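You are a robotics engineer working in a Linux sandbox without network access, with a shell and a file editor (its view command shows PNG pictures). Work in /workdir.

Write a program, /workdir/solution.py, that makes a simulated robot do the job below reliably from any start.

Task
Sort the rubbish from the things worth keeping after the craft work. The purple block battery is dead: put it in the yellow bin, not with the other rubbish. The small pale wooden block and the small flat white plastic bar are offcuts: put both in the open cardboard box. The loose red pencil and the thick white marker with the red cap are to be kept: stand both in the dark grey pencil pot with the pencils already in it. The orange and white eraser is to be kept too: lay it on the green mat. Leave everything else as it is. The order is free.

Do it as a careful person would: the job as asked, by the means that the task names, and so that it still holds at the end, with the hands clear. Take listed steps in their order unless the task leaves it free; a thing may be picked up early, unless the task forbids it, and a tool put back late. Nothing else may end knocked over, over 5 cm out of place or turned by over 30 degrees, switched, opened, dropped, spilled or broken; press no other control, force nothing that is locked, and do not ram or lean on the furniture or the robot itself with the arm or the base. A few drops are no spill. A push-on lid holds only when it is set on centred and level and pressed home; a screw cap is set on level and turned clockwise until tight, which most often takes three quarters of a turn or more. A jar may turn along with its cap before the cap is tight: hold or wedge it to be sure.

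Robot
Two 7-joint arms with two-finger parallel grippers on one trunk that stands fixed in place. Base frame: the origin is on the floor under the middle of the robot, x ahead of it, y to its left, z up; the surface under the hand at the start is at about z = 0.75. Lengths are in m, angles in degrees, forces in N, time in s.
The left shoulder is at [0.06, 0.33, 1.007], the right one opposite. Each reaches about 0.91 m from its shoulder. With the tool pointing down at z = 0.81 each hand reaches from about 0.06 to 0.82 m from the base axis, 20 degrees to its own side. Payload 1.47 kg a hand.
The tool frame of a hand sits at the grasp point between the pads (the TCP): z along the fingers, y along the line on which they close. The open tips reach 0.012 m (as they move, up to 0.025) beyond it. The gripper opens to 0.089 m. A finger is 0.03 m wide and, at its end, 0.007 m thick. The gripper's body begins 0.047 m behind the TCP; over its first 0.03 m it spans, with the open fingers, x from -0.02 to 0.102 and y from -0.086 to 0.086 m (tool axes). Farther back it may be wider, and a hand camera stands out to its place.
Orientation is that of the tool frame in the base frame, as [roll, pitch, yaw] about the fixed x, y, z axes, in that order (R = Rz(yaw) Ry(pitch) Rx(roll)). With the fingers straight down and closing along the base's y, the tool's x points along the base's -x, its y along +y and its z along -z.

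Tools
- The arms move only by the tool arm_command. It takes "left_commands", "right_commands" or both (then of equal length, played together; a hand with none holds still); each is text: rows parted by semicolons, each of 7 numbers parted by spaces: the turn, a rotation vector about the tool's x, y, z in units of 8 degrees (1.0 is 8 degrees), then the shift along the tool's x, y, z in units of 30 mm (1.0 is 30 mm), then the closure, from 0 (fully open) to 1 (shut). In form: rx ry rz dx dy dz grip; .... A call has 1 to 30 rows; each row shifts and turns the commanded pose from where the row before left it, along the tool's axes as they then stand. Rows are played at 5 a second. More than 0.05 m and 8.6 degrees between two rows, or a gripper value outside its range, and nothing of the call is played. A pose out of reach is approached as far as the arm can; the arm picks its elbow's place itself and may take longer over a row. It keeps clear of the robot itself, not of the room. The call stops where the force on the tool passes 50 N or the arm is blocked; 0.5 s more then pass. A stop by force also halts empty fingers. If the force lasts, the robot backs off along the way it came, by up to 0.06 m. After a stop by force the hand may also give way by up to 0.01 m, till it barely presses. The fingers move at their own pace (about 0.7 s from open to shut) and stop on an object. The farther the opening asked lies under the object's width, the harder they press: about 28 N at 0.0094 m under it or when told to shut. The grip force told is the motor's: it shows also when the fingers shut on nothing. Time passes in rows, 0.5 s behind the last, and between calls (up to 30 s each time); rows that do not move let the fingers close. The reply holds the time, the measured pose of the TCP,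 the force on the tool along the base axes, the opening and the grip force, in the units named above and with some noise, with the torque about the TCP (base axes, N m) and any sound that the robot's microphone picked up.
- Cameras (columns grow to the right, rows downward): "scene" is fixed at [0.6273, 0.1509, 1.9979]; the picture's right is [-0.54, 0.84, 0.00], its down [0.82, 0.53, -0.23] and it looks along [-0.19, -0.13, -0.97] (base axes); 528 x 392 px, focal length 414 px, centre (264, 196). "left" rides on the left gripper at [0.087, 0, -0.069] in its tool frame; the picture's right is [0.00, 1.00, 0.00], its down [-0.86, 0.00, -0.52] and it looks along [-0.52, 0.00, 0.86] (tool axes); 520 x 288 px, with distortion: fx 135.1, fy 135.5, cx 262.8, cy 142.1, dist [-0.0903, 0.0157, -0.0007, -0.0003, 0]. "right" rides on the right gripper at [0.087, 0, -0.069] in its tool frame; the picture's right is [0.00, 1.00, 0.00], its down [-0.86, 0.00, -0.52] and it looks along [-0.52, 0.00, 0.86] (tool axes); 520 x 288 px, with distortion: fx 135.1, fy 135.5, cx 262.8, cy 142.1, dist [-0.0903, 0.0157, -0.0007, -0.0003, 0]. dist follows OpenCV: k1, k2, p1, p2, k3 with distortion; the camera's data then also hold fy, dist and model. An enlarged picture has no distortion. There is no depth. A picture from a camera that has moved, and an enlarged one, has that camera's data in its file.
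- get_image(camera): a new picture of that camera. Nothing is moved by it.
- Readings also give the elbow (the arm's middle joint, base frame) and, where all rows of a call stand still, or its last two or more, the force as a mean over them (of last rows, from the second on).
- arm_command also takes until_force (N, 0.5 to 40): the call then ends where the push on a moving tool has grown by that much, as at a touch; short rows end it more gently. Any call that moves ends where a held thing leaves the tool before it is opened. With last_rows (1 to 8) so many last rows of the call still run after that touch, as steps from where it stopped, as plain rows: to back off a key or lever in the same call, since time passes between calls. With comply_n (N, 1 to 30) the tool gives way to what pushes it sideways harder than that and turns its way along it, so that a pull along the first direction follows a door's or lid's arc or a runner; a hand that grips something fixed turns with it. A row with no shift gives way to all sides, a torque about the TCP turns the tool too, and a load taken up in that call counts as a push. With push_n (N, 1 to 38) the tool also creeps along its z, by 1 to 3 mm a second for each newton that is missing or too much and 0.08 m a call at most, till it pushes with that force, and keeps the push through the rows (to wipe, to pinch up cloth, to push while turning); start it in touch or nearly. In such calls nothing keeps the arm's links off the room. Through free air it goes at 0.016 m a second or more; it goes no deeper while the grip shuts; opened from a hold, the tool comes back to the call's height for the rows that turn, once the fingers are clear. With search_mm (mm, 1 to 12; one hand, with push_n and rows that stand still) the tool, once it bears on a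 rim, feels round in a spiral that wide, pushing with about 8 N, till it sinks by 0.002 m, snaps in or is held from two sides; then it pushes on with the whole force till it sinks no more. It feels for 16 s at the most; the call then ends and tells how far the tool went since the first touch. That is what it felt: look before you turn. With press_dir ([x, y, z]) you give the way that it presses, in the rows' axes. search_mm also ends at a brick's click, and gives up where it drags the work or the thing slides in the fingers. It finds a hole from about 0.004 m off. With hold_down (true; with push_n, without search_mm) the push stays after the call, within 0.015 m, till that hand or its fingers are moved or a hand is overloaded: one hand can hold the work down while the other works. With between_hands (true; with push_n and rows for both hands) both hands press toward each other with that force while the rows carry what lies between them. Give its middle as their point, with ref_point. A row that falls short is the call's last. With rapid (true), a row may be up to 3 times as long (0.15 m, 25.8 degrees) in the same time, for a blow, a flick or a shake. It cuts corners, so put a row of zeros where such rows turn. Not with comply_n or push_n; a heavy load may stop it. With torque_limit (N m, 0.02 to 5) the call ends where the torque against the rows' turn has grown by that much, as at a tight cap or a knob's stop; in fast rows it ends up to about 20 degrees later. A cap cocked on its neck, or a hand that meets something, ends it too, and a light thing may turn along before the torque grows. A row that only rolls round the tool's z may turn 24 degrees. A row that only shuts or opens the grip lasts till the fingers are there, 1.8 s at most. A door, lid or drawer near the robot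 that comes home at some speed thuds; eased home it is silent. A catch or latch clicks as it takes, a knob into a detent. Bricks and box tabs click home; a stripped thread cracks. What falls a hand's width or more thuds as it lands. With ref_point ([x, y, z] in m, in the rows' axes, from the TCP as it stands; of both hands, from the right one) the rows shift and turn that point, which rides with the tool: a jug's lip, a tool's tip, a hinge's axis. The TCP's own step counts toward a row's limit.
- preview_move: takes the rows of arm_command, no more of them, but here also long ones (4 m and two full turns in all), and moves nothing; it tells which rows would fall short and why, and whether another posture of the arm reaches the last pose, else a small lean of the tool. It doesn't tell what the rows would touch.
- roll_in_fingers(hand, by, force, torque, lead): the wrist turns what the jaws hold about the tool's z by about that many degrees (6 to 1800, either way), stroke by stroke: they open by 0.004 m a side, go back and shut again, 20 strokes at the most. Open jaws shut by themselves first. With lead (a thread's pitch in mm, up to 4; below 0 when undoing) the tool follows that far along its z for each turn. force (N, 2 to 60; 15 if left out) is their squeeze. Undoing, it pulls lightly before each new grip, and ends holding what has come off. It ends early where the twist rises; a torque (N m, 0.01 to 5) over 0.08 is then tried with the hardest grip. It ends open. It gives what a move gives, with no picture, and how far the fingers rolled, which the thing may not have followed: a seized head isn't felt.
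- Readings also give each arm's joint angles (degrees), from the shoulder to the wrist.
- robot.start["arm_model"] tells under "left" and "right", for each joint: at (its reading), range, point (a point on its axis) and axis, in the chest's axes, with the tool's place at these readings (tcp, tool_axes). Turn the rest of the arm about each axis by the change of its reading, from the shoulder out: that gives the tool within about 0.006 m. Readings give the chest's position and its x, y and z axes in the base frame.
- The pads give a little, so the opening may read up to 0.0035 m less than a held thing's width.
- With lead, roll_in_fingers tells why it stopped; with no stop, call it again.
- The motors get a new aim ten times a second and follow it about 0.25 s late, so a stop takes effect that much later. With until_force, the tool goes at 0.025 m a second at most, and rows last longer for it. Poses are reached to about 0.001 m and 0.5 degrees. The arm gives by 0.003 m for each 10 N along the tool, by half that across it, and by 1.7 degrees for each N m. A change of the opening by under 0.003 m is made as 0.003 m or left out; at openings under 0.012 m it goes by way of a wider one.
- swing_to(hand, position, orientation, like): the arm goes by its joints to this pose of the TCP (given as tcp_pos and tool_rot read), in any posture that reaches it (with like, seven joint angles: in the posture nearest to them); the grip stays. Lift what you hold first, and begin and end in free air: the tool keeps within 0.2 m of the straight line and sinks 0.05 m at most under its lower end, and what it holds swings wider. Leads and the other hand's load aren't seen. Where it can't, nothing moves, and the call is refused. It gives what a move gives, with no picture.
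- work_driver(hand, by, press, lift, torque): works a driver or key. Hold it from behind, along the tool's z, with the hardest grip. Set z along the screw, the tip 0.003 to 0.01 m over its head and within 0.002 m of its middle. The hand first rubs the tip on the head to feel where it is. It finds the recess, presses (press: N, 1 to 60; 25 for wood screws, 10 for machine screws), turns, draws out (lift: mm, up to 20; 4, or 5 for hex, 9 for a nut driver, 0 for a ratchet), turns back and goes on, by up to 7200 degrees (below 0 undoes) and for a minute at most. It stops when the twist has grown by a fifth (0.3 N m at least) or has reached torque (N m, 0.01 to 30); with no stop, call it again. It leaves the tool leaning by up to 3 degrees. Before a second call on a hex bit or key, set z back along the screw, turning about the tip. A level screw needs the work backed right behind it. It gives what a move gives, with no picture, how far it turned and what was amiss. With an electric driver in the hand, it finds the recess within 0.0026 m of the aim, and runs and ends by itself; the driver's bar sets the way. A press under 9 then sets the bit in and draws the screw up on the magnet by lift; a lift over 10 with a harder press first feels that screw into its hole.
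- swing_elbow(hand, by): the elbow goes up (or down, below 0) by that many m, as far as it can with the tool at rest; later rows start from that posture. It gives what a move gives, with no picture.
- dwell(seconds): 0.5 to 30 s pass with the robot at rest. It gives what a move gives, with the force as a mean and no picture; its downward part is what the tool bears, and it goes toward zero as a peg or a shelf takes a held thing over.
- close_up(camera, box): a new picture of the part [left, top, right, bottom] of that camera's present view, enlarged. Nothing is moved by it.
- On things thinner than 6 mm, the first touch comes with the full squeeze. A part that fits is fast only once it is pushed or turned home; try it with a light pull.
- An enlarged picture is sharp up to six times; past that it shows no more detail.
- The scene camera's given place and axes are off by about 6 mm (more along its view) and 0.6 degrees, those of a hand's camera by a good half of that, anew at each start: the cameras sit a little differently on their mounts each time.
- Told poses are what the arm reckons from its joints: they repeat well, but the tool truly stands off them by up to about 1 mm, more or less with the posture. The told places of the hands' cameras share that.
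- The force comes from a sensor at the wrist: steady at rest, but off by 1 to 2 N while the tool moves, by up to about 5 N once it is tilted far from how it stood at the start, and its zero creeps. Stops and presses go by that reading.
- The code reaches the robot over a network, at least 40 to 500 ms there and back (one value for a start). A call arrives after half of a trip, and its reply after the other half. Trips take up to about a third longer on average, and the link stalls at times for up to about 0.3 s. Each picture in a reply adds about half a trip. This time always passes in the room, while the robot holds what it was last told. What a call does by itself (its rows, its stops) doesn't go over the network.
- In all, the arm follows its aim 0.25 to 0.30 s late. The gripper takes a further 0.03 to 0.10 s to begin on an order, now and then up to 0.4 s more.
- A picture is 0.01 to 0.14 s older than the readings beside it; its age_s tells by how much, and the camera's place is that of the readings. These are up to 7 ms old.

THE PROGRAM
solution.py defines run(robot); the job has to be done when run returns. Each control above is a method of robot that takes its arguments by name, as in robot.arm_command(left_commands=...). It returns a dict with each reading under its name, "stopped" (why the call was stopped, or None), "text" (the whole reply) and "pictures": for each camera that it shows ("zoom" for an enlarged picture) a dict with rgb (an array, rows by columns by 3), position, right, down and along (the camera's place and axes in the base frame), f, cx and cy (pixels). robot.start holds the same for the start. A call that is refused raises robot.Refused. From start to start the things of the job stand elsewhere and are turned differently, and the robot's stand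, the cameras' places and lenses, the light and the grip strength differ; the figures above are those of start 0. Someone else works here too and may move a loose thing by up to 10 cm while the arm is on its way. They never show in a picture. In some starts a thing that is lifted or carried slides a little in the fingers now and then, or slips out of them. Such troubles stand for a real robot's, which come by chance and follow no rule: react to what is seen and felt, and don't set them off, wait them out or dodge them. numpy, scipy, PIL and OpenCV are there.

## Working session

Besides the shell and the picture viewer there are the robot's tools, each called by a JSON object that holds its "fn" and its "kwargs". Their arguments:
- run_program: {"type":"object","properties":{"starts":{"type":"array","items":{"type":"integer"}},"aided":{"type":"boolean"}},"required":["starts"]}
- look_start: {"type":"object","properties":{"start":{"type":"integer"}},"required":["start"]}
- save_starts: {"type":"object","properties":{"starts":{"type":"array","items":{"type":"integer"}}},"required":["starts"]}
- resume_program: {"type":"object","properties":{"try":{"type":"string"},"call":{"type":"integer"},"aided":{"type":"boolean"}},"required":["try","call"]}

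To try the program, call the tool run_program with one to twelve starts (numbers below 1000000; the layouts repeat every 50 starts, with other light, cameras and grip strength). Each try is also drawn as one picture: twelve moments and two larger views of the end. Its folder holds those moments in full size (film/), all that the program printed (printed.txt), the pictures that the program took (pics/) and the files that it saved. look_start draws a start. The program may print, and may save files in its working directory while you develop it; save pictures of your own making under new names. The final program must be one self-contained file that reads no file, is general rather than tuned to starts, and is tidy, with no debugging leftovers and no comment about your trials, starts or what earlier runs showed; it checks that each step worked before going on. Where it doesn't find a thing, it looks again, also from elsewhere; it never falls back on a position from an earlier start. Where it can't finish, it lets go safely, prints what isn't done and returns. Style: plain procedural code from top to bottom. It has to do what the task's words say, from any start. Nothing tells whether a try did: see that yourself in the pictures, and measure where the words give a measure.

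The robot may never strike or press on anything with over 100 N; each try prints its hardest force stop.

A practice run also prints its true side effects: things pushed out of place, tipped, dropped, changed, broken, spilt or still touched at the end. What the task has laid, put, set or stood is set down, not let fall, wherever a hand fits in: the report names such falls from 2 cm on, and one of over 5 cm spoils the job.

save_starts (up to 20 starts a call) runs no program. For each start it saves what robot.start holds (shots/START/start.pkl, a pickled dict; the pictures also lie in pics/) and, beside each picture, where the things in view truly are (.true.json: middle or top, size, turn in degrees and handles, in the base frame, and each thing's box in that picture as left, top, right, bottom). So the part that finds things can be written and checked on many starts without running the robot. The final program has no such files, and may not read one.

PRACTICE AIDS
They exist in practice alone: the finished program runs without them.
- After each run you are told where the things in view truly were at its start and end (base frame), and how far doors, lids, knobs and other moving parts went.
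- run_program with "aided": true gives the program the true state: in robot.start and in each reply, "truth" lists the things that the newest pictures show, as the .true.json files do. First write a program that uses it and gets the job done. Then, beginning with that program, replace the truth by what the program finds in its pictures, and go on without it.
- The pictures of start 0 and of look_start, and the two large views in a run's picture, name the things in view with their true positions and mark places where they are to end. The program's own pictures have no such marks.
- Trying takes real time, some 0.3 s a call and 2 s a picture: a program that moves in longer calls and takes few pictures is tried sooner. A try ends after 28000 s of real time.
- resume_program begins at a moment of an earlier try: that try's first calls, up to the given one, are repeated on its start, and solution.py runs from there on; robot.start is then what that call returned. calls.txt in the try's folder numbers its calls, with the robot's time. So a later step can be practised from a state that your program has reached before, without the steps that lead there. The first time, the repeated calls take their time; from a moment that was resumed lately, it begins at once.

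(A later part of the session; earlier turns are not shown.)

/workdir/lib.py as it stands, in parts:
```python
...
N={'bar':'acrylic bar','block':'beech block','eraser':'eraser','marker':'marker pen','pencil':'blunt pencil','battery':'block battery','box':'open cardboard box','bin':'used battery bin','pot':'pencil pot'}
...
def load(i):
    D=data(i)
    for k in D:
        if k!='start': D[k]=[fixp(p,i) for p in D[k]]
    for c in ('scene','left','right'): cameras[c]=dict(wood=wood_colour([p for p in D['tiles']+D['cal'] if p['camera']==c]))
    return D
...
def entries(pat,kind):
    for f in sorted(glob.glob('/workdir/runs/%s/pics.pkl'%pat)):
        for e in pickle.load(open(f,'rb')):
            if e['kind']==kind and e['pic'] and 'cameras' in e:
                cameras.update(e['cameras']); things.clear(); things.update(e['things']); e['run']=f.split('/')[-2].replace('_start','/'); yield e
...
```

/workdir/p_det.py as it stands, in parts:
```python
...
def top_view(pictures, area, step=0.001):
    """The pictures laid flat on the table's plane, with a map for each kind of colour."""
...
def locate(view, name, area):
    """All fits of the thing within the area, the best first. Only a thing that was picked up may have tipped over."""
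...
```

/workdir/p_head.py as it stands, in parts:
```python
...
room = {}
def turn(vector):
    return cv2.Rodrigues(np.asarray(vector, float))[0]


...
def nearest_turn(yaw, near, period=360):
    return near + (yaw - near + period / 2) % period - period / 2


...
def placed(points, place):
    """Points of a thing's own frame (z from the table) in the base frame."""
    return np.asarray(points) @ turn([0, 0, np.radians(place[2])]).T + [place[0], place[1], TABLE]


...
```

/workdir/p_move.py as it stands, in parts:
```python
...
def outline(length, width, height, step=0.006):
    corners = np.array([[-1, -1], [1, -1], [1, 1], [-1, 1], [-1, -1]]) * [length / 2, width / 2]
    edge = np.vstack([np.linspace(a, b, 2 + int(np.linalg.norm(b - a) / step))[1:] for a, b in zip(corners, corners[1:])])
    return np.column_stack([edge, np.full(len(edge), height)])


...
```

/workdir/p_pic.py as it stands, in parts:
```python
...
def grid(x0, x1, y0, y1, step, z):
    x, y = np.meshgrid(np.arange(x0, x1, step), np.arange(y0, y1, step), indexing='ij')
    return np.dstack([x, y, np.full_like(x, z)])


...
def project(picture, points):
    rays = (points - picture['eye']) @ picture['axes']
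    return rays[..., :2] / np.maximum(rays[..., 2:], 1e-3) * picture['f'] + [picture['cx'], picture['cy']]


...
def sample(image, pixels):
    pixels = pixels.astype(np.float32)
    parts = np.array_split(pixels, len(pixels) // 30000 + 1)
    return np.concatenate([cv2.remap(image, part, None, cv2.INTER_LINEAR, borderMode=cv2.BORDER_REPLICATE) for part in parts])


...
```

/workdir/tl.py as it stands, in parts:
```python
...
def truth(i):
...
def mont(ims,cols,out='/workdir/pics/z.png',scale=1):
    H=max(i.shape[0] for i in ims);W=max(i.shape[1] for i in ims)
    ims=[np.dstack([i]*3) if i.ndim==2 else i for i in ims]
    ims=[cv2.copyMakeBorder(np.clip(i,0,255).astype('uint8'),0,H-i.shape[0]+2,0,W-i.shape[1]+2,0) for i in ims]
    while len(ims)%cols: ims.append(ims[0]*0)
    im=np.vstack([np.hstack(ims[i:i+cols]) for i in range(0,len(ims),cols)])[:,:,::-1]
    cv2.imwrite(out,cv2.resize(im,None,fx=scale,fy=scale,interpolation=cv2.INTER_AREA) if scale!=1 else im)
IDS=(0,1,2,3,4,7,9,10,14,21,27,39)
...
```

```bash
cd /workdir && cat p_dev.py p_drop.py mk.sh ev.sh lg.sh ed.py lib.py t_all.py t_s.py tl.py; ls runs | tail -30
```

```text
import time, pickle, traceback
np.set_printoptions(precision=4, suppress=True, linewidth=250)
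_D = dict(t=0, truth={}, pics=[])
def LOG(*a):
    with open('log.txt', 'a') as f:
        print('%6.1f' % _D['t'], *[round(x, 4) if isinstance(x, float) else x for x in a], file=f)
def SAVE(kind, name, pic, **kw):
    _D['pics'].append(dict(kind=kind, name=name, pic=pic, t=_D['t'], T=dict(_D['truth']), P=_D.get('pens'), cameras=dict(cameras), things={k: dict(v) for k, v in things.items()}, **kw))
class _Spy:
    def __init__(self, robot): self.__dict__['r'] = robot
    def __getattr__(self, k):
        f = getattr(self.r, k)
        if k in ('start', 'Refused'): return f
        def call(**kw):
            r = f(**kw); _D['t'] = r.get('t', _D['t']); _D['n'] = _D.get('n', 0) + 1
            h = 'left' if 'left_commands' in kw else 'right' if 'right_commands' in kw else kw.get('hand')
            extra = {x: r[x] for x in r if not x.startswith(('left_', 'right_', 'chest', 'left joints', 'right joints')) and x not in ('t', 'text', 'stopped', 'truth', 'pictures')}
            if h and h + '_tcp_pos' in r:
                LOG('   #%d' % _D['n'], h[0], np.array(r[h + '_tcp_pos']), 'w', r[h + '_width'], 'F', r[h + '_ft_force'], 'q', np.round(r[h + '_joint angles']).astype(int), 'ez', r[h + '_elbow'][2], r['stopped'] or '', extra or '')
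            P = [t for t in r.get('truth', []) if t['name'] == 'pencil']
            if len(P) >= 6: _D['pens'] = P
            for t in r.get('truth', []):
                if t['name'] == 'glued pencil' or (t['name'] == 'block battery' and t['centre'][0] > 0.76 and t['centre'][1] > 0.3): continue
                if t['name'] == 'pencil' or 'yaw' not in t or (t['name'] == 'blunt pencil' and t['centre'][1] > 0.55 and t['centre'][0] > 0.6): continue
                o = _D['truth'].get(t['name'])
                if o and (np.abs(np.array(o['centre']) - t['centre']).max() > 0.002 or abs(o['yaw'] - t['yaw']) > 3):
                    near = min(np.linalg.norm(np.array(t['centre']) - a['pose'][:3]) for a in arms.values()) if h is None else np.linalg.norm(np.array(t['centre']) - r[h + '_tcp_pos'])
                    LOG('   # truth' if near < 0.075 else 'MOVED', t['name'], o['centre'], o['yaw'], '->', t['centre'], t['yaw'], t['tilt'], 'hand %.2f' % near)
                _D['truth'][t['name']] = t
            return r
        return call
_N={'bar':'acrylic bar','block':'beech block','eraser':'eraser','marker':'marker pen','pencil':'blunt pencil','battery':'block battery','box':'open cardboard box','bin':'used battery bin','pot':'pencil pot'}
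_spot = spot
def spot(view, name, area):
    ok = _spot(view, name, area); t = _D['truth'].get(_N[name])
    if ok and t:
        e = things[name]['place'] - [*t['centre'][:2], t['yaw']]; e[2] = 0 if name == 'pot' else nearest_turn(e[2], 0, 360 if name in PEN_HOLD else 180)
        big = np.hypot(*e[:2]) > (0.012 if name in CONTAINERS else 0.006 if view['eye'][2] > 1.5 else 0.003) or abs(e[2]) > 8
        LOG('WRONG' if big else '   # err', name, 'scene' if view['eye'][2] > 1.5 else 'hand', '%.2f' % things[name]['rating'], (e * [1e3, 1e3, 1]).round(1))
    elif not ok: LOG('unseen', name, 'scene' if view['eye'][2] > 1.5 else 'hand')
    return ok
_inspect = inspect_pot
def inspect_pot(robot):
    _inspect(robot); t = _D['truth'].get('pencil pot')
    LOG('pens', len(things['pot']['pens']), [round(p[2] * 1e3) for p in things['pot']['pens']], t and ((things['pot']['place'][:2] - t['centre'][:2]) * 1e3).round(1))
_run = run
def run(robot):
    t0 = time.process_time()
    try: _run(_Spy(robot))
    except Exception: LOG(traceback.format_exc()); print('CRASH', traceback.format_exc()[-150:])
    pickle.dump(_D['pics'], open('pics.pkl', 'wb'))
    LOG('cpu', time.process_time() - t0)

_carry, _route = carry, low_route
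_dropped = set()
def carry(robot, hand, load, end):
    global low_route
    n = load['name']
    variant = VARIANT.get(round(things['pot']['place'][1] * 20), 0)
    if n in _dropped or (n in PEN_HOLD and (end[4] > 0 or variant)) or (variant and n not in ('battery',)):
        return _carry(robot, hand, load, end)
    _dropped.add(n)
    over = (n, variant) in (('battery', 1), ('block', 0))
    if over:
        _carry(robot, hand, load, end + [0, 0, 0, 20, 10, 0])
    elif n == 'battery':
        s = arms[hand]['pose']; mid = s + [0.02, 0, 0.09, 0, 0, 30]
        move(robot, hand, [raised(s, 0.09), mid])
    else:
        def low_route(*a):
            r = _route(*a); return r[:max(2, len(r) // 3)]
        _carry(robot, hand, load, end); low_route = _route
    LOG('TESTDROP failed', n, over)
    set_grip(robot, hand, 0.06); set_grip(robot, hand, 0)
    return False
VARIANT = {1: 0, 2: 1, 3: 2}
cat p_head.py p_pic.py p_det.py p_see.py p_move.py p_job.py p_dev.py $@ > solution.py
#!/bin/bash
# ev.sh RUN : unusual events of each try
for d in runs/$1_start*; do s=${d##*start}; echo -n "[$s] "; ./lg.sh $1 $s 200 | awk '
/WRONG|unseen|failed|REFUSED|Error|File/ {k=$2" "$3" "$4; if (!(k in seen) || /failed/) {seen[k]=1; printf "%s|", substr($0,1,58)}}
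/MOVED/ && $NF>0.2 {printf "%s|", substr($0,1,100)}
$2=="pens" {printf "pens%s|", $3}
$2=="job" {printf "%s%s|", substr($3,1,3), ($NF=="table"?"-relay":"")}
$2=="seat" && ($4<0.6 || $5>0.004 || $5<-0.004 || $6>3 || $6<-3) {printf "seat %.2f %s %s|", $4,$5,$6}
$2=="lowered" && ($4>0.004) {printf "short %s|", $4}
$2=="cpu" {printf "t%d cpu%d", $1, $3}' | tr -s ' '; echo; done
#!/bin/bash
# lg.sh run start [width]        -> events;  lg.sh run start t0 t1 -> all lines between the times
f=$(ls runs/*$1_start$2/log.txt)
tidy() { sed -E "s/np.float64|array//g; s/ \{'st.*//; s/stopped in row [0-9]+ \([a-z ]*\): /STOP /; s/the force on the tool changed.*/touch/; s/; the commanded.*//; s/q \[.*\] ez [0-9.]*//; s/ +/ /g; s/\x27//g"; }
if [ -z "$4" ]; then grep -v '   #' $f | tidy | cut -c1-${3:-150}; else awk -v a=$3 -v b=$4 '$1>=a && $1<=b' $f | tidy | cut -c1-150; fi
def sub(f,a,b,n=1):
    s=open(f).read(); assert a in s,(f,a); open(f,'w').write(s.replace(a,b) if n==0 else s.replace(a,b,n))
def between(f,a,b,new):
    s=open(f).read(); i=s.index(a); j=s.index(b,i+1) if b else len(s); open(f,'w').write(s[:i]+new+s[j:])
import pickle, json, time, sys, glob
exec(''.join(open('/workdir/p_%s.py'%p).read() for p in ('head','pic','det','move')))
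from tl import truth, start, data, mont, IDS
np.set_printoptions(precision=3,suppress=True,linewidth=200)
def LOG(*a): pass
N={'bar':'acrylic bar','block':'beech block','eraser':'eraser','marker':'marker pen','pencil':'blunt pencil','battery':'block battery','box':'open cardboard box','bin':'used battery bin','pot':'pencil pot'}
CAL=pickle.load(open('/workdir/cal.pkl','rb'))
def fixp(p,i):
    c=p.get('camera') or p['cam']; return mounted(dict(p,camera=c),CAL[i][6*['scene','left','right'].index(c):][:6])
def load(i):
    D=data(i)
    for k in D:
        if k!='start': D[k]=[fixp(p,i) for p in D[k]]
    for c in ('scene','left','right'): cameras[c]=dict(wood=wood_colour([p for p in D['tiles']+D['cal'] if p['camera']==c]))
    return D
def rep(n,f,t):
    per={'bar':180,'block':180,'box':180,'bin':180,'battery':180,'pot':1e-9}.get(n,360)
    if not f: return 'none'.ljust(30)
    if n=='box': t=dict(t,centre=placed([-0.002,0.003,0],[*t['centre'][:2],t['yaw']]))
    p=f[0]['place']; e=(p[:2]-t['centre'][:2])*1e3; other=max([0]+[g['rating'] for g in f if np.hypot(*(g['place'][:2]-t['centre'][:2]))>0.03])
    return '%.2f/%.2f %4.1f %4.1f %4.0f%s'%(f[0]['rating'],other,*e,(p[2]-t['yaw']+per/2)%per-per/2,'!!' if np.hypot(*e)>6 else '  ')
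exec(open('/workdir/p_see.py').read())
room.update(origins={},decoys=[],edge=0)
def entries(pat,kind):
    for f in sorted(glob.glob('/workdir/runs/%s/pics.pkl'%pat)):
        for e in pickle.load(open(f,'rb')):
            if e['kind']==kind and e['pic'] and 'cameras' in e:
                cameras.update(e['cameras']); things.clear(); things.update(e['things']); e['run']=f.split('/')[-2].replace('_start','/'); yield e
def tplace(e,n):
    t=e['T'][N[n]]; return np.r_[t['centre'][:2],t['yaw']]
def terms_at(V,n,place,k=0):
    return ' '.join('%s%.2f'%(t[0][:3],rate(V,[t],place[None])[0]) for t in LOOKS[n][k][1])
# t_all.py names [-v] : true / best false ratings over every saved view
from lib import *
import os
from multiprocessing import Pool
names=[a for a in sys.argv[1:] if a in N]; pat=([a for a in sys.argv[1:] if a[0]=='0']+['*'])[0]
def judge(V,n,t,area,tag,res,moved):
    p=np.r_[t['centre'][:2],t['yaw']]
    room['origins']={n:p} if moved else {}
    f=locate(V,n,area); tol=0.013 if n in CONTAINERS else 0.0085
    per=1e-6 if n=='pot' else 360 if n in PEN_HOLD else 180
    lying=n=='battery' and t['centre'][2]<0.772
    ok=lambda g: apart(g['place'],p)<tol and (lying or abs(nearest_turn(g['place'][2]-p[2],0,per))<20)
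    good=[g for g in f if ok(g)]; near=[g for g in f if not ok(g) and apart(g['place'],p)<0.03]; far=[g for g in f if apart(g['place'],p)>=0.03 and not (g['place'][0]<room['edge'])]
    k=[k for k,l in enumerate(LOOKS.get(n,[])) if good and l[0]==good[0]['size']]
    res.append(dict(n=n,tag=tag,site=container_at(p) if n in HOME else None,true=good[0]['rating'] if good else 0,near=near[0]['rating'] if near else 0,far=far[0]['rating'] if far else 0,farp=far[0]['place'] if far else None,
        err=apart(good[0]['place'],p) if good else 0,lying=lying,terms=terms_at(V,n,good[0]['place'] if good else p,k[0] if k else 0) if n in LOOKS else ''))
def job(src):
    res=[]
    if isinstance(src,int):
        D=load(src); T=truth(src); room['edge']=T['pencil pot']['centre'][0]-0.27; things.clear()
        V=top_view(D['tiles']+D['s used battery bin']+D['s open cardboard box']+D['whole'],(0.1,0.9,-0.85,0.9))
        for n in names:
            judge(V,n,T[N[n]],{'box':(0.25,0.57,0.15,0.7),'pot':(0.35,0.72,-0.1,0.3)}.get(n,(0.18,0.78,-0.6,0.55)),'S d%d'%src,res,False)
            for pic in D.get(N[n],[]) if n in HOME else []:
                t=T[N[n]]; p=np.r_[t['centre'][:2],0]; r=LOOKS[n][0][0][0]/2+0.045
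                judge(hand_view(pic,p,LOOKS[n][0][0][2],r),n,t,around(p,r/2),'H d%d'%src,res,False)
        return res
    last={}; first=None
    for e in pickle.load(open(src,'rb')):
        if not e['pic'] or 'cameras' not in e or 'pencil pot' not in e['T']: continue
        first=first or e['T']
        cameras.update(e['cameras']); things.clear(); things.update(e['things']); room['edge']=first['pencil pot']['centre'][0]-0.27
        tag=src.split('/')[-2].replace('_start','/')+'@%d'%e['t']; V=None
        for n in names:
            t=e['T'].get(N[n])
            if not t or (n in HOME and t['centre'][2]>0.785): continue
            p=np.r_[t['centre'][:2],0]; key=(n,e['kind']); moved=N[n] in first and apart(p,np.array(first[N[n]]['centre']))>0.01
            if e['kind']=='survey':
                if (key in last and apart(last[key],p)<0.005) or (n in HOME and container_at(p)): continue
                last[key]=p; V=V or top_view(e['pic'],(0.1,0.9,-0.85,0.9))
                judge(V,n,t,{'box':(0.25,0.57,0.15,0.7),'pot':(0.35,0.72,-0.1,0.3)}.get(n,(0.18,0.78,-0.6,0.55)),'S '+tag,res,moved)
            elif e['kind'] in('look','search') and e['name']==n:
                if key in last and apart(last[key],p)<0.005 and n in HOME: continue
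                pic=e['pic'][0]; size=LOOKS[n][0][0] if n in LOOKS else (0,0,CONTAINERS[n][2]); r={'box':0.2,'bin':0.2,'pot':0.12}.get(n) or size[0]/2+0.045
                if not inside(pic,project(pic,placed(ring(0.03,size[2],8),p))).all() or (e['kind']=='search' and apart(pic['eye'],p)>0.15): continue
                last[key]=p
                if n in HOME and (container_at(p) or p[0]>room['edge']+0.34): pic=dict(pic,eye=pic['eye']-[0,0,0.003])
                judge(hand_view(pic,p,size[2],r),n,t,around(p,r/2),'H '+tag,res,moved)
    return res
R=sum(Pool(2).map(job,(list(IDS) if pat=='*' else [])+sorted(glob.glob('/workdir/runs/%s/pics.pkl'%pat)),1),[])
for n in names:
    for cam in 'SH':
        for site in (None,'bin','box'):
            r=[x for x in R if x['n']==n and x['tag'][0]==cam and x['site']==site]
            if not r: continue
            far=max(r,key=lambda x:x['far'])
            print(n,cam,site or '',len(r),'true',np.sort([x['true'] for x in r])[:6].round(2),'far',np.sort([x['far'] for x in r])[::-1][:4].round(2),far['tag'],far['farp'],'err %.1f'%(1e3*max(x['err'] for x in r)))
            if '-v' in sys.argv:
                for x in sorted(r,key=lambda x:x['true'])[:2]+[x for x in r if x['near']>0.85*x['true'] and x['near']>0.1][:3]: print('    ',x['tag'],'%.2f near %.2f'%(x['true'],x['near']),'lying'*int(x['lying']),x['terms'])
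from lib import *
import lib
ims=[]
for e in entries(sys.argv[1],'seat'):
    n=e['name'];hand=e['pic'][0]['camera'];arms[hand]=dict(pose=e['pose'],axes=e['axes'])
    lib.shoot=lambda *a:e['pic']; lib.SAVE=lambda *a,**k:0; out=[]; lib.LOG=lambda *a:out.extend(a[2:])
    l=seat(None,hand,e['load']); c=np.array(e['T'][N[n]]['centre']); H=turn([0,0,np.radians(e['pose'][3])])
    err=[((e['pose'][:3]+e['axes']@q['centre']-c)@H*1e3).round(1) for q in (e['load'],l)]
    print(e['run'],n[0],np.round(out,3)[[0,3,4,5]],'CHG' if any(out[1:3]) else '',end='|')
    if e['run'][4:] in sys.argv[2:] and n=='pencil':
        _,r,b=chroma(blur(e['pic'][0]['rgb'],0.7)); ims+=[e['pic'][0]['rgb'][:,200:320],(ramp(r-cameras[hand]['wood'][0],0.1,0.45)*ramp(b,-0.45,-0.25))[:,200:320]*255]
if ims:
    e=[e for e in entries('015_start12','look') if e['name']=='pencil'][0]; ims.append(e['pic'][0]['rgb'][:,200:320]); mont(ims,9)
import json,pickle,numpy as np
def truth(i):
    d={}
    for c in ('scene','left','right'):
        for t in json.load(open(f'/workdir/shots/{i}/pics/000_{c}.true.json'))['things']:
            if t['name']=='pencil':
                d.setdefault('pencil',{})[tuple(t['centre'])]=t
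            else: d.setdefault(t['name'],t)
    d['pencil']=list(d.get('pencil',{}).values())
    return d
def start(i): return pickle.load(open(f'/workdir/shots/{i}/start.pkl','rb'))
import cv2
def data(i): return pickle.load(open(f'/workdir/data/{i}.pkl','rb'))
def mont(ims,cols,out='/workdir/pics/z.png',scale=1):
    H=max(i.shape[0] for i in ims);W=max(i.shape[1] for i in ims)
    ims=[np.dstack([i]*3) if i.ndim==2 else i for i in ims]
    ims=[cv2.copyMakeBorder(np.clip(i,0,255).astype('uint8'),0,H-i.shape[0]+2,0,W-i.shape[1]+2,0) for i in ims]
    while len(ims)%cols: ims.append(ims[0]*0)
    im=np.vstack([np.hstack(ims[i:i+cols]) for i in range(0,len(ims),cols)])[:,:,::-1]
    cv2.imwrite(out,cv2.resize(im,None,fx=scale,fy=scale,interpolation=cv2.INTER_AREA) if scale!=1 else im)
IDS=(0,1,2,3,4,7,9,10,14,21,27,39)
def cdata(i):
    from vis import mount
    D=data(i); x=pickle.load(open('/workdir/cal.pkl','rb'))[i]
    for k,v in D.items():
        if k!='start': D[k]=[mount(p,x[6*['scene','left','right'].index(p['cam']):][:6]) for p in v]
    return D
010_start0
010_start1
010_start2
010_start3
011_start0
011_start1
011_start2
011_start3
011_start4
011_start5
012_start5
013_start5
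014_start6
014_start8
015_start11
015_start12
015_start13
015_start5
016_start16
016_start18
016_start22
017_start17
017_start22
017_start24
018_start12
018_start19
018_start20
018_start23
018_start25
018_start26
```

```bash
cd /workdir && grep -h ' site b' runs/01[4-8]_start*/log.txt | awk '{$1="";print}' | tr -s ' ' | tr '\n' '|'; echo; grep -h -E 'goal (bar|block|battery)' runs/018_start*/log.txt | sed -E 's/\[.*\]//' | awk '{printf "%s %s %s|",$3,$5,$7}'; echo; python t_all.py box bin; ./lg.sh 018 19 120 | grep -A12 'job bar' | head -30
```

```text
 site bin [0.0044 0. 0.8459]| site bin [0.0037 0.0009 0.3902]| site box [0.0017 0.003 0. ]| site box [-0.0014 -0.0006 0. ]| site bin [ 0.0018 -0.0033 0.63 ]| site box [-0.0015 -0.0001 -1. ]| site bin [-0.0124 -0.0112 0.3372]| site box [ 0.0031 0.0107 -2. ]| site box [ 0.0015 -0.0057 2. ]| site bin [-0.0034 -0.0019 0.8977]| site box [ 0.0012 -0.0001 0. ]| site box [-0.0003 -0.0005 0. ]| site bin [-0.0013 -0.0036 0.5775]| site box [-0.001 -0.0006 0. ]| site box [0.0002 0.0011 0. ]| site box [-0.0119 -0.0005 0. ]| site box [ 0.002 -0.0001 0. ]| site box [-0.001 -0.0006 0. ]| site box [ 0.0017 -0.001 -1. ]| site box [ 0.0004 -0.0004 0. ]| site box [0.0004 0.0011 0. ]| site box [0.0007 0.0009 0. ]| site bin [-0.0017 0.0022 -0.5755]| site box [-0.0004 -0.0004 0. ]| site bin [-0.0077 -0.0085 0.2114]| site box [0.0008 0.0064 1. ]| site box [ 0. -0.0056 -1. ]| site bin [ 0.0043 -0.0026 0.5827]| site box [ 0.0001 -0.0012 0. ]| site box [-0.0001 0.0036 1. ]| site bin [0.0032 0.0026 0.0474]| site box [0.0005 0.0003 0. ]| site box [ 0.0145 -0.0229 89. ]| site box [ -0.0137 0.0239 -89. ]| site box [-0.0013 -0.0008 0. ]| site bin [ 0.0039 -0.0044 0.5068]| site box [-0.0014 0.0055 0. ]| site bin [0.0027 0.0014 1.687 ]| site box [ 0.0009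 -0.0017 0. ]| site box [-0.0001 -0.0006 0. ]| site box [ 0.0011 -0.0004 1. ]|
battery 0.0292 0.0000|bar 0.0274 0.0000|block 0.0167 0.0000|battery 0.0296 0.0000|bar 0.0277 0.0000|block 0.0179 0.0000|battery 0.0297 0.0000|bar 0.0279 0.0000|block 0.0138 0.0000|block 0.0170 0.0000|block 0.0133 0.0000|battery 0.0297 0.0000|bar 0.0276 0.0000|block 0.0276 0.0000|battery 0.0297 0.0000|bar 0.0278 0.0000|block 0.0154 0.0000|battery 0.0181 0.0000|bar 0.0278 0.0000|bar 0.0278 0.0000|block 0.0261 0.0000|
box S  30 true [0.32 0.48 0.49 0.5  0.56 0.56] far [0.4  0.35 0.29 0.2 ] S 018/12@60 [  0.403   0.238 177.   ] err 11.8
box H  33 true [0.   0.16 0.19 0.29 0.31 0.31] far [0.36 0.25 0.18 0.  ] H 018/20@224 [ 0.33   0.529 75.   ] err 10.6
bin S  30 true [0.62 0.63 0.63 0.65 0.65 0.66] far [0.62 0.57 0.55 0.  ] S 017/17@67 [  0.358  -0.363 160.158] err 7.9
bin H  13 true [0.   0.46 0.47 0.48 0.49 0.49] far [0.31 0.31 0.18 0.  ] H 018/12@125 [  0.432  -0.39  167.214] err 8.8
 144.5 job bar left [ 0.6508 0.2498 0.7796 88.8361 0. 0. ] (0, 0, 0) 0.038 box
 175.1 grip bar dz -0.0002 width 0.0161
 175.1 goal bar [ 0.386 0.3664 0.7794 253. -0.1 0. ] worth 0.0277 drop 0.0000
 175.1 carry 25 [0.06 0.06 0.11 0.16 0.19 0.19 0.19 0.24 0.24]
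 181.9 site box [ 0.0001 -0.0012 0. ]
 184.8 MOVED acrylic bar [0.386, 0.367, 0.966] 73.0 -> [0.368, 0.373, 0.758] 74.0 180 hand 0.10
 184.8 lowered bar 0.0808 0.0
 187.2 deliver failed bar 0.0
 213.0 DONE bar
 221.3 job block left [ 0.519 -0.0452 0.7766 152.0065 0. 0. ] (0, 0, 0) 0.04 box
 248.7 grip block dz -0.0002 width 0.018
 248.7 goal block [ 0.4132 0.4199 0.7794 88. 0. 0. ] worth 0.0179 drop 0.0000
 248.7 carry 37 [0.12 0.13 0.11 0.1 0.12 0.09 0.06 0.06 0.06 0.15 0.19 0.23 0.24]
```

```bash
cd /workdir && for s in 19 23 26; do t=$(grep 'deliver failed bar' runs/018_start$s/log.txt | head -1 | awk '{print $1}'); echo "-- $s"; ./lg.sh 018 $s $(echo "$t-16"|bc) $t | grep -v -E 'truth|spot|err'; done
```

```text
-- 19
-- 23
-- 26bash: bc: command not found
cut: invalid byte/character position ‘.2’
Try 'cut --help' for more information.
bash: bc: command not found
cut: invalid byte/character position ‘.7’
Try 'cut --help' for more information.
bash: bc: command not found
cut: invalid byte/character position ‘.4’
Try 'cut --help' for more information.
```

```bash
cd /workdir && for s in 19 23 26; do t=$(grep 'deliver failed bar' runs/018_start$s/log.txt | head -1 | awk '{print $1}'); echo "-- $s"; ./lg.sh 018 $s $(python -c "print($t-16)") $t | grep -v -E 'truth|spot|err'; done
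```

```text
-- 19
 171.7 #92 l [0.6502 0.251 0.7793] w 0.0204 F [-0.3, -0.3, -0.4] 
 172.8 #93 l [0.6503 0.251 0.7783] w 0.0204 F [-0.4, -0.1, 0.3] STOP touch
 174.1 #94 l [0.6504 0.251 0.7792] w 0.0204 F [0.0, -0.2, -0.5] 
 175.1 #95 l [0.6505 0.251 0.7794] w 0.0161 F [-0.3, -0.2, 0.4] 
 175.1 grip bar dz -0.0002 width 0.0161
 175.1 goal bar [ 0.386 0.3664 0.7794 253. -0.1 0. ] worth 0.0277 drop 0.0000
 175.1 carry 25 [0.06 0.06 0.11 0.16 0.19 0.19 0.19 0.24 0.24]
 181.9 #96 l [0.3858 0.366 0.9897] w 0.0161 F [0.2, -0.3, -0.4] 
 181.9 site box [ 0.0001 -0.0012 0. ]
 184.8 #98 l [0.3867 0.365 0.8602] w 0.0 F [-0.1, 0.0, -0.1] STOP the held thing left the tool
 184.8 MOVED acrylic bar [0.386, 0.367, 0.966] 73.0 -> [0.368, 0.373, 0.758] 74.0 180 hand 0.10
 184.8 lowered bar 0.0808 0.0
 187.2 #99 l [0.3865 0.3652 0.9897] w 0.0 F [0.1, -0.2, -0.1] 
 187.2 deliver failed bar 0.0
-- 23
 171.4 #96 l [0.6994 0.1991 0.7922] w 0.0379 F [0.2, 0.0, -0.1] 
 173.1 #97 l [0.7 0.2002 0.7774] w 0.0379 F [-0.1, -0.2, 0.4] STOP touch
 174.4 #98 l [0.6998 0.2001 0.7791] w 0.0379 F [-0.1, 0.2, -0.2] 
 175.6 #99 l [0.6998 0.2002 0.779 ] w 0.0199 F [-0.2, 0.0, -0.2] 
 176.9 #100 l [0.7001 0.1999 0.7783] w 0.0199 F [0.0, -0.1, 0.2] STOP touch
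 178.2 #101 l [0.7 0.1999 0.7792] w 0.0199 F [-0.1, 0.0, -0.3] 
 179.3 #102 l [0.7 0.1999 0.7791] w 0.0161 F [-0.1, 0.0, -0.2] 
 179.3 grip bar dz -0.0005 width 0.0161
 179.3 goal bar [ 0.4064 0.4004 0.7791 115. 0. 0. ] worth 0.0276 drop 0.0000
 179.3 carry 23 [0.06 0.06 0.1 0.15 0.18 0.19 0.2 0.24]
 184.7 #103 l [0.4225 0.3944 0.9818] w 0.0 F [-0.3, -0.1, -0.5] STOP the held thing left the tool
 184.7 MOVED acrylic bar [0.7, 0.2, 0.756] -91.0 -> [0.466, 0.396, 0.758] -68.0 180 hand 0.23
 184.7 deliver failed bar 0.0
-- 26
 179.6 #95 l [0.5993 0.2481 0.839 ] w 0.0376 F [0.3, 0.2, 0.1] 
 182.7 #96 l [0.5989 0.2488 0.7916] w 0.0376 F [0.4, 0.0, 0.3] 
 184.5 #97 l [0.6002 0.2482 0.7777] w 0.0376 F [-0.5, 0.0, 1.0] STOP touch
 185.8 #98 l [0.6003 0.2484 0.7795] w 0.0376 F [0.4, -0.1, 0.1] 
 186.9 #99 l [0.6003 0.2484 0.7795] w 0.0196 F [0.3, -0.1, 0.1] 
 188.2 #100 l [0.6006 0.2482 0.7787] w 0.0196 F [-0.2, -0.3, 0.5] STOP touch
 189.6 #101 l [0.6008 0.2482 0.7795] w 0.0196 F [0.1, -0.1, -0.1] 
 190.7 #102 l [0.6008 0.2482 0.7795] w 0.016 F [-0.1, -0.1, 0.1] 
 190.7 grip bar dz -0.0001 width 0.016
 190.7 goal bar [ 0.3716 0.4708 0.7795 269. 0.1 0. ] worth 0.0278 drop 0.0000
 190.7 carry 29 [0.06 0.06 0.1 0.15 0.18 0.19 0.19 0.19 0.23 0.24]
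 194.4 #103 l [0.5333 0.3549 0.9202] w 0.0 F [-0.1, 0.1, -0.3] STOP the held thing left the tool
 194.4 MOVED acrylic bar [0.6, 0.25, 0.756] -91.0 -> [0.519, 0.319, 0.752] -77.0 0 hand 0.17
 194.4 deliver failed bar 0.0
```

```bash
cd /workdir && cat > t_b.py <<'E'
from lib import *
ims=[];out=[]
def one(V,t,tag):
    f=locate(V,'box',(0.25,0.57,0.15,0.7))[0]; p=np.r_[t['centre'][:2],t['yaw']]
    e=(np.r_[f['place'][:2]-p[:2],0]@turn([0,0,np.radians(p[2])]))[:2]*1e3
    print(tag,'%.2f'%f['rating'],e.round(0),round(nearest_turn(f['place'][2]-p[2],0,180)),end=' | ')
    if np.hypot(*(e-[-2,3]))>5:
        pts=placed(grid(-.15,.15,-.17,.17,.001,.14),p); im=sample(V['rgb'],project(V,pts)).copy()
        q=(placed(outline(.162,.203,.14,.008),f['place'])-[*p[:2],0])@turn([0,0,np.radians(p[2])])
        for x,y,_ in q: im[int((x+.15)*1e3),int((y+.17)*1e3)]=(255,0,0)
        ims.append(im)
for i in IDS:
    D=load(i); T=truth(i); room['edge']=T['pencil pot']['centre'][0]-0.27
    one(top_view(D['tiles']+D['s used battery bin']+D['s open cardboard box']+D['whole'],(0.1,0.9,0,0.9)),T[N['box']],i)
seen=set()
for e in entries('01[4-8]*','survey'):
    if e['run'] in seen: continue
    seen.add(e['run']); one(top_view(e['pic'],(0.1,0.9,0,0.9)),e['T'][N['box']],e['run'])
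mont(ims,4)
E
python t_b.py
```

```text
0 0.49 [-10.   2.] 0 | 1 0.56 [ 1. -0.] 0 | 2 0.63 [-6.  1.] -1 | 3 0.70 [-5. 10.] 0 | 4 0.56 [-2.  3.] -2 | 7 0.76 [-1.  2.] 0 | 9 0.68 [2. 1.] -1 | 10 0.74 [-6.  4.] 0 | 14 0.74 [-2.  1.] 1 | 21 0.65 [-1.  8.] 0 | 27 0.88 [-6.  1.] 1 | 39 0.48 [6. 2.] 2 | 014/6 0.71 [-3.  6.] 0 | 014/8 0.50 [-4.  1.] 0 | 015/11 0.67 [-3.  2.] 0 | 015/12 0.58 [-5. -6.] 0 | 015/13 1.00 [-2.  3.] 0 | 015/5 0.78 [-3.  2.] 0 | 016/16 0.72 [-7. 11.] -1 | 016/18 0.88 [-3.  1.] 0 | 016/22 0.60 [-2.  1.] 0 | 017/17 0.60 [-2.  2.] 0 | 017/22 0.65 [-2.  3.] 0 | 017/24 0.67 [-3.  4.] -1 | 018/12 0.59 [-3. -4.] 0 | 018/19 0.64 [-0.  3.] 0 | 018/20 0.82 [-3.  3.] 0 | 018/23 0.67 [-2. -3.] 0 | 018/25 0.82 [-1.  0.] 1 | 018/26 0.69 [-1.  7.] 0 | 
```

View /workdir/pics/z.png

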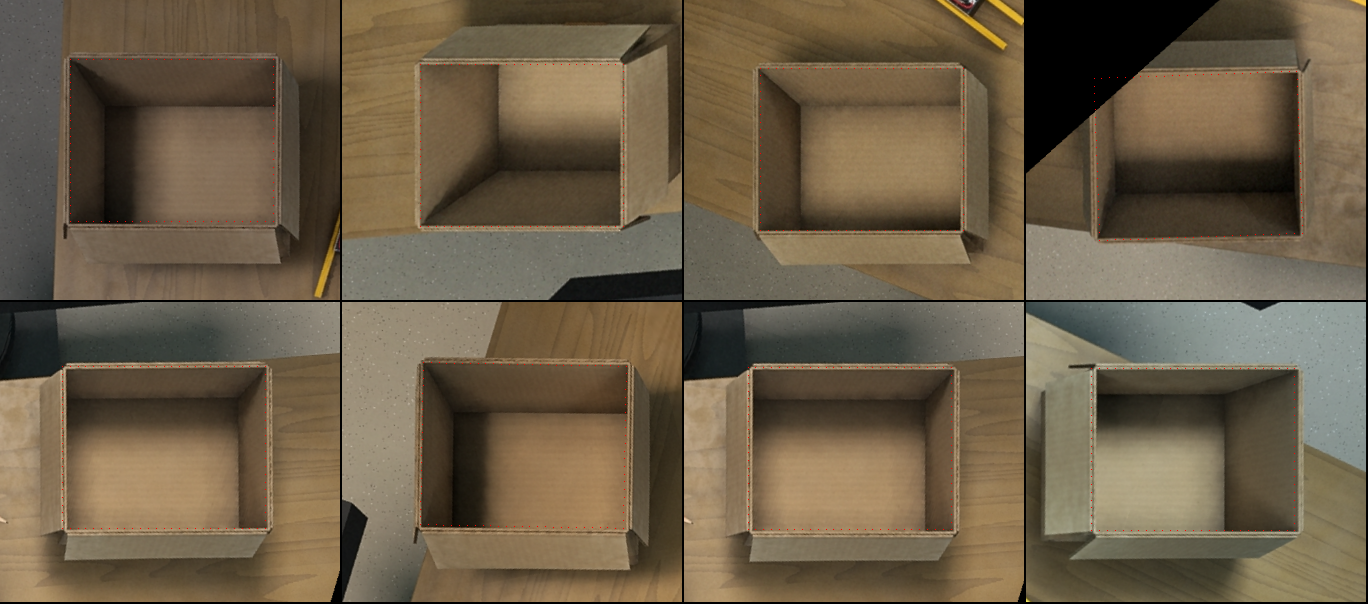

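```bash
cd /workdir && for n in marker; do t=$(grep "grip $n" runs/018_start19/log.txt | head -1 | awk '{print $1}'); ./lg.sh 018 19 $t $(python -c "print($t+24)") | grep -v -E 'truth|spot|err'; done; grep -h -E "deliver failed|STOP|left the tool" runs/01[1-8]_start*/log.txt | grep -B1 'deliver failed' | grep -v '^--' | sed -E 's/ +/ /g; s/ w .*ez [0-9.]+//; s/stopped in row/row/; s/\{.*//' | cut -c1-110 | paste - - | head -40
```

```text
 346.8 #186 r [ 0.3812 -0.2788 0.7762] w 0.0168 F [0.0, 0.0, 0.5] 
 346.8 grip marker dz -0.0004 width 0.0168
 346.8 goal marker [ 0.4101 -0.1 0.7762 -180. 0.3 0. ] worth 0.0156
 346.8 carry 12 [0.06 0.06 0.06 0.06]
 350.7 #187 r [ 0.4102 -0.0998 0.806 ] w 0.0168 F [0.1, 0.3, 0.2] 
 352.9 #188 r [ 0.4112 -0.0995 0.7765] w 0.0163 F [0.0, -0.2, 0.4] STOP touch
 352.9 lowered marker 0.0003 0.0163
 354.0 #189 r [ 0.4112 -0.0995 0.7764] w 0.0256 F [0.0, -0.1, 0.3] 
 355.9 #190 r [ 0.4107 -0.1 0.8062] w 0.0256 F [0.1, 0.4, -0.1] 
 357.9 #191 r [ 0.4111 -0.0998 0.9804] w 0.0256 F [0.1, -0.1, -0.1] 
 360.5 #192 r [ 0.4309 -0.5174 1.0251] w 0.0256 F [0.3, 0.2, 0.3] 
 362.6 #193 r [ 0.0801 -0.7391 1.05 ] w 0.0256 F [0.1, 0.1, 0.1] 
 364.7 #194 r [ 0.0802 -0.741 1.05 ] w 0.0256 F [0.1, 0.0, 0.4] 
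 364.7 job marker left [ 0.3429 -0.098 0.778 179.3067 55. 0. ] (0, 55, 0) 0.04 pot
 317.9 #112 r [0.3201 0.0008 0.8793] row 11 (right hand): the held thing left the tool; the commanded pose is 	 321.9 deliver failed marker 0.0
 388.1 #133 l [0.3258 0.0642 0.9001] row 5 (left hand): the held thing left the tool; the commanded pose is no	 394.9 deliver failed marker 0.0
 526.1 #189 l [0.3306 0.2552 0.8871] row 3 (left hand): the held thing left the tool; the commanded pose is no	 526.1 deliver failed pencil 0.0
 390.4 deliver failed pencil 0.0	 107.9 #44 l [0.3423 0.3697 0.8818] row 10 (left hand): the held thing left the tool; the commanded pose is no
 111.2 deliver failed bar 0.0	 140.5 deliver failed bar 0.0161
 449.0 #271 r [ 0.3628 -0.036 0.8088] row 9 (right hand): the held thing left the tool; the commanded pose is 	 449.0 deliver failed marker 0.0
 279.7 #159 l [0.666 0.1644 0.8075] row 30 (left hand): the held thing left the tool; the commanded pose is no	 279.7 deliver failed eraser 0.0
 134.4 deliver failed battery 0.0	 302.3 deliver failed bar 0.0
 434.8 deliver failed block 0.0	 558.6 deliver failed eraser 0.0
 720.1 deliver failed marker 0.0	 880.0 deliver failed pencil 0.0
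 147.1 deliver failed battery 0.0	 303.0 deliver failed bar 0.0
 405.7 deliver failed block 0.0	 522.5 deliver failed eraser 0.0
 620.4 deliver failed marker 0.0	 662.9 #326 r [0.3798 0.0004 0.8059] row 10 (right hand): the held thing left the tool; the commanded pose is 
 662.9 deliver failed marker 0.0	 862.9 deliver failed pencil 0.0
 623.5 deliver failed bar 0.0	1041.0 deliver failed eraser 0.0
1141.0 deliver failed marker 0.0	1346.2 deliver failed pencil 0.0
 135.9 deliver failed battery 0.0	 141.3 deliver failed battery 0.0
 317.7 deliver failed bar 0.0	 609.5 deliver failed block 0.0
 756.2 deliver failed eraser 0.0	 921.1 deliver failed marker 0.0
1196.9 deliver failed pencil 0.0	 126.5 deliver failed battery 0.0
 271.9 deliver failed bar 0.0	 383.2 deliver failed block 0.0
 455.5 deliver failed eraser 0.0	 554.1 deliver failed marker 0.0
 623.9 #348 r [ 0.4472 -0.2539 0.832 ] row 5 (right hand): the held thing left the tool; the commanded pose is	 623.9 deliver failed marker 0.0
 692.0 #385 r [ 0.4949 -0.1766 0.9345] row 16 (right hand): the held thing left the tool; the commanded pose i	 692.0 deliver failed marker 0.0
 915.6 deliver failed pencil 0.0	 471.2 deliver failed pencil 0.0
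 184.8 #98 l [0.3867 0.365 0.8602] row 6 (left hand): the held thing left the tool; the commanded pose is now 	 187.2 deliver failed bar 0.0
 184.7 #103 l [0.4225 0.3944 0.9818] row 23 (left hand): the held thing left the tool; the commanded pose is n	 184.7 deliver failed bar 0.0
 478.7 #237 l [ 0.3799 -0.0216 0.9201] row 13 (left hand): the held thing left the tool; the commanded pose is	 478.7 deliver failed marker 0.0
 194.4 #103 l [0.5333 0.3549 0.9202] row 14 (left hand): the held thing left the tool; the commanded pose is n	 194.4 deliver failed bar 0.0
 244.2 #130 l [0.4164 0.4402 0.9437] row 25 (left hand): the held thing left the tool; the commanded pose is n	 244.2 deliver failed bar 0.0
 364.4 #198 l [ 0.4121 -0.1092 0.8241] row 8 (left hand): the held thing left the tool; the commanded pose is 	 364.4 deliver failed eraser 0.0
```

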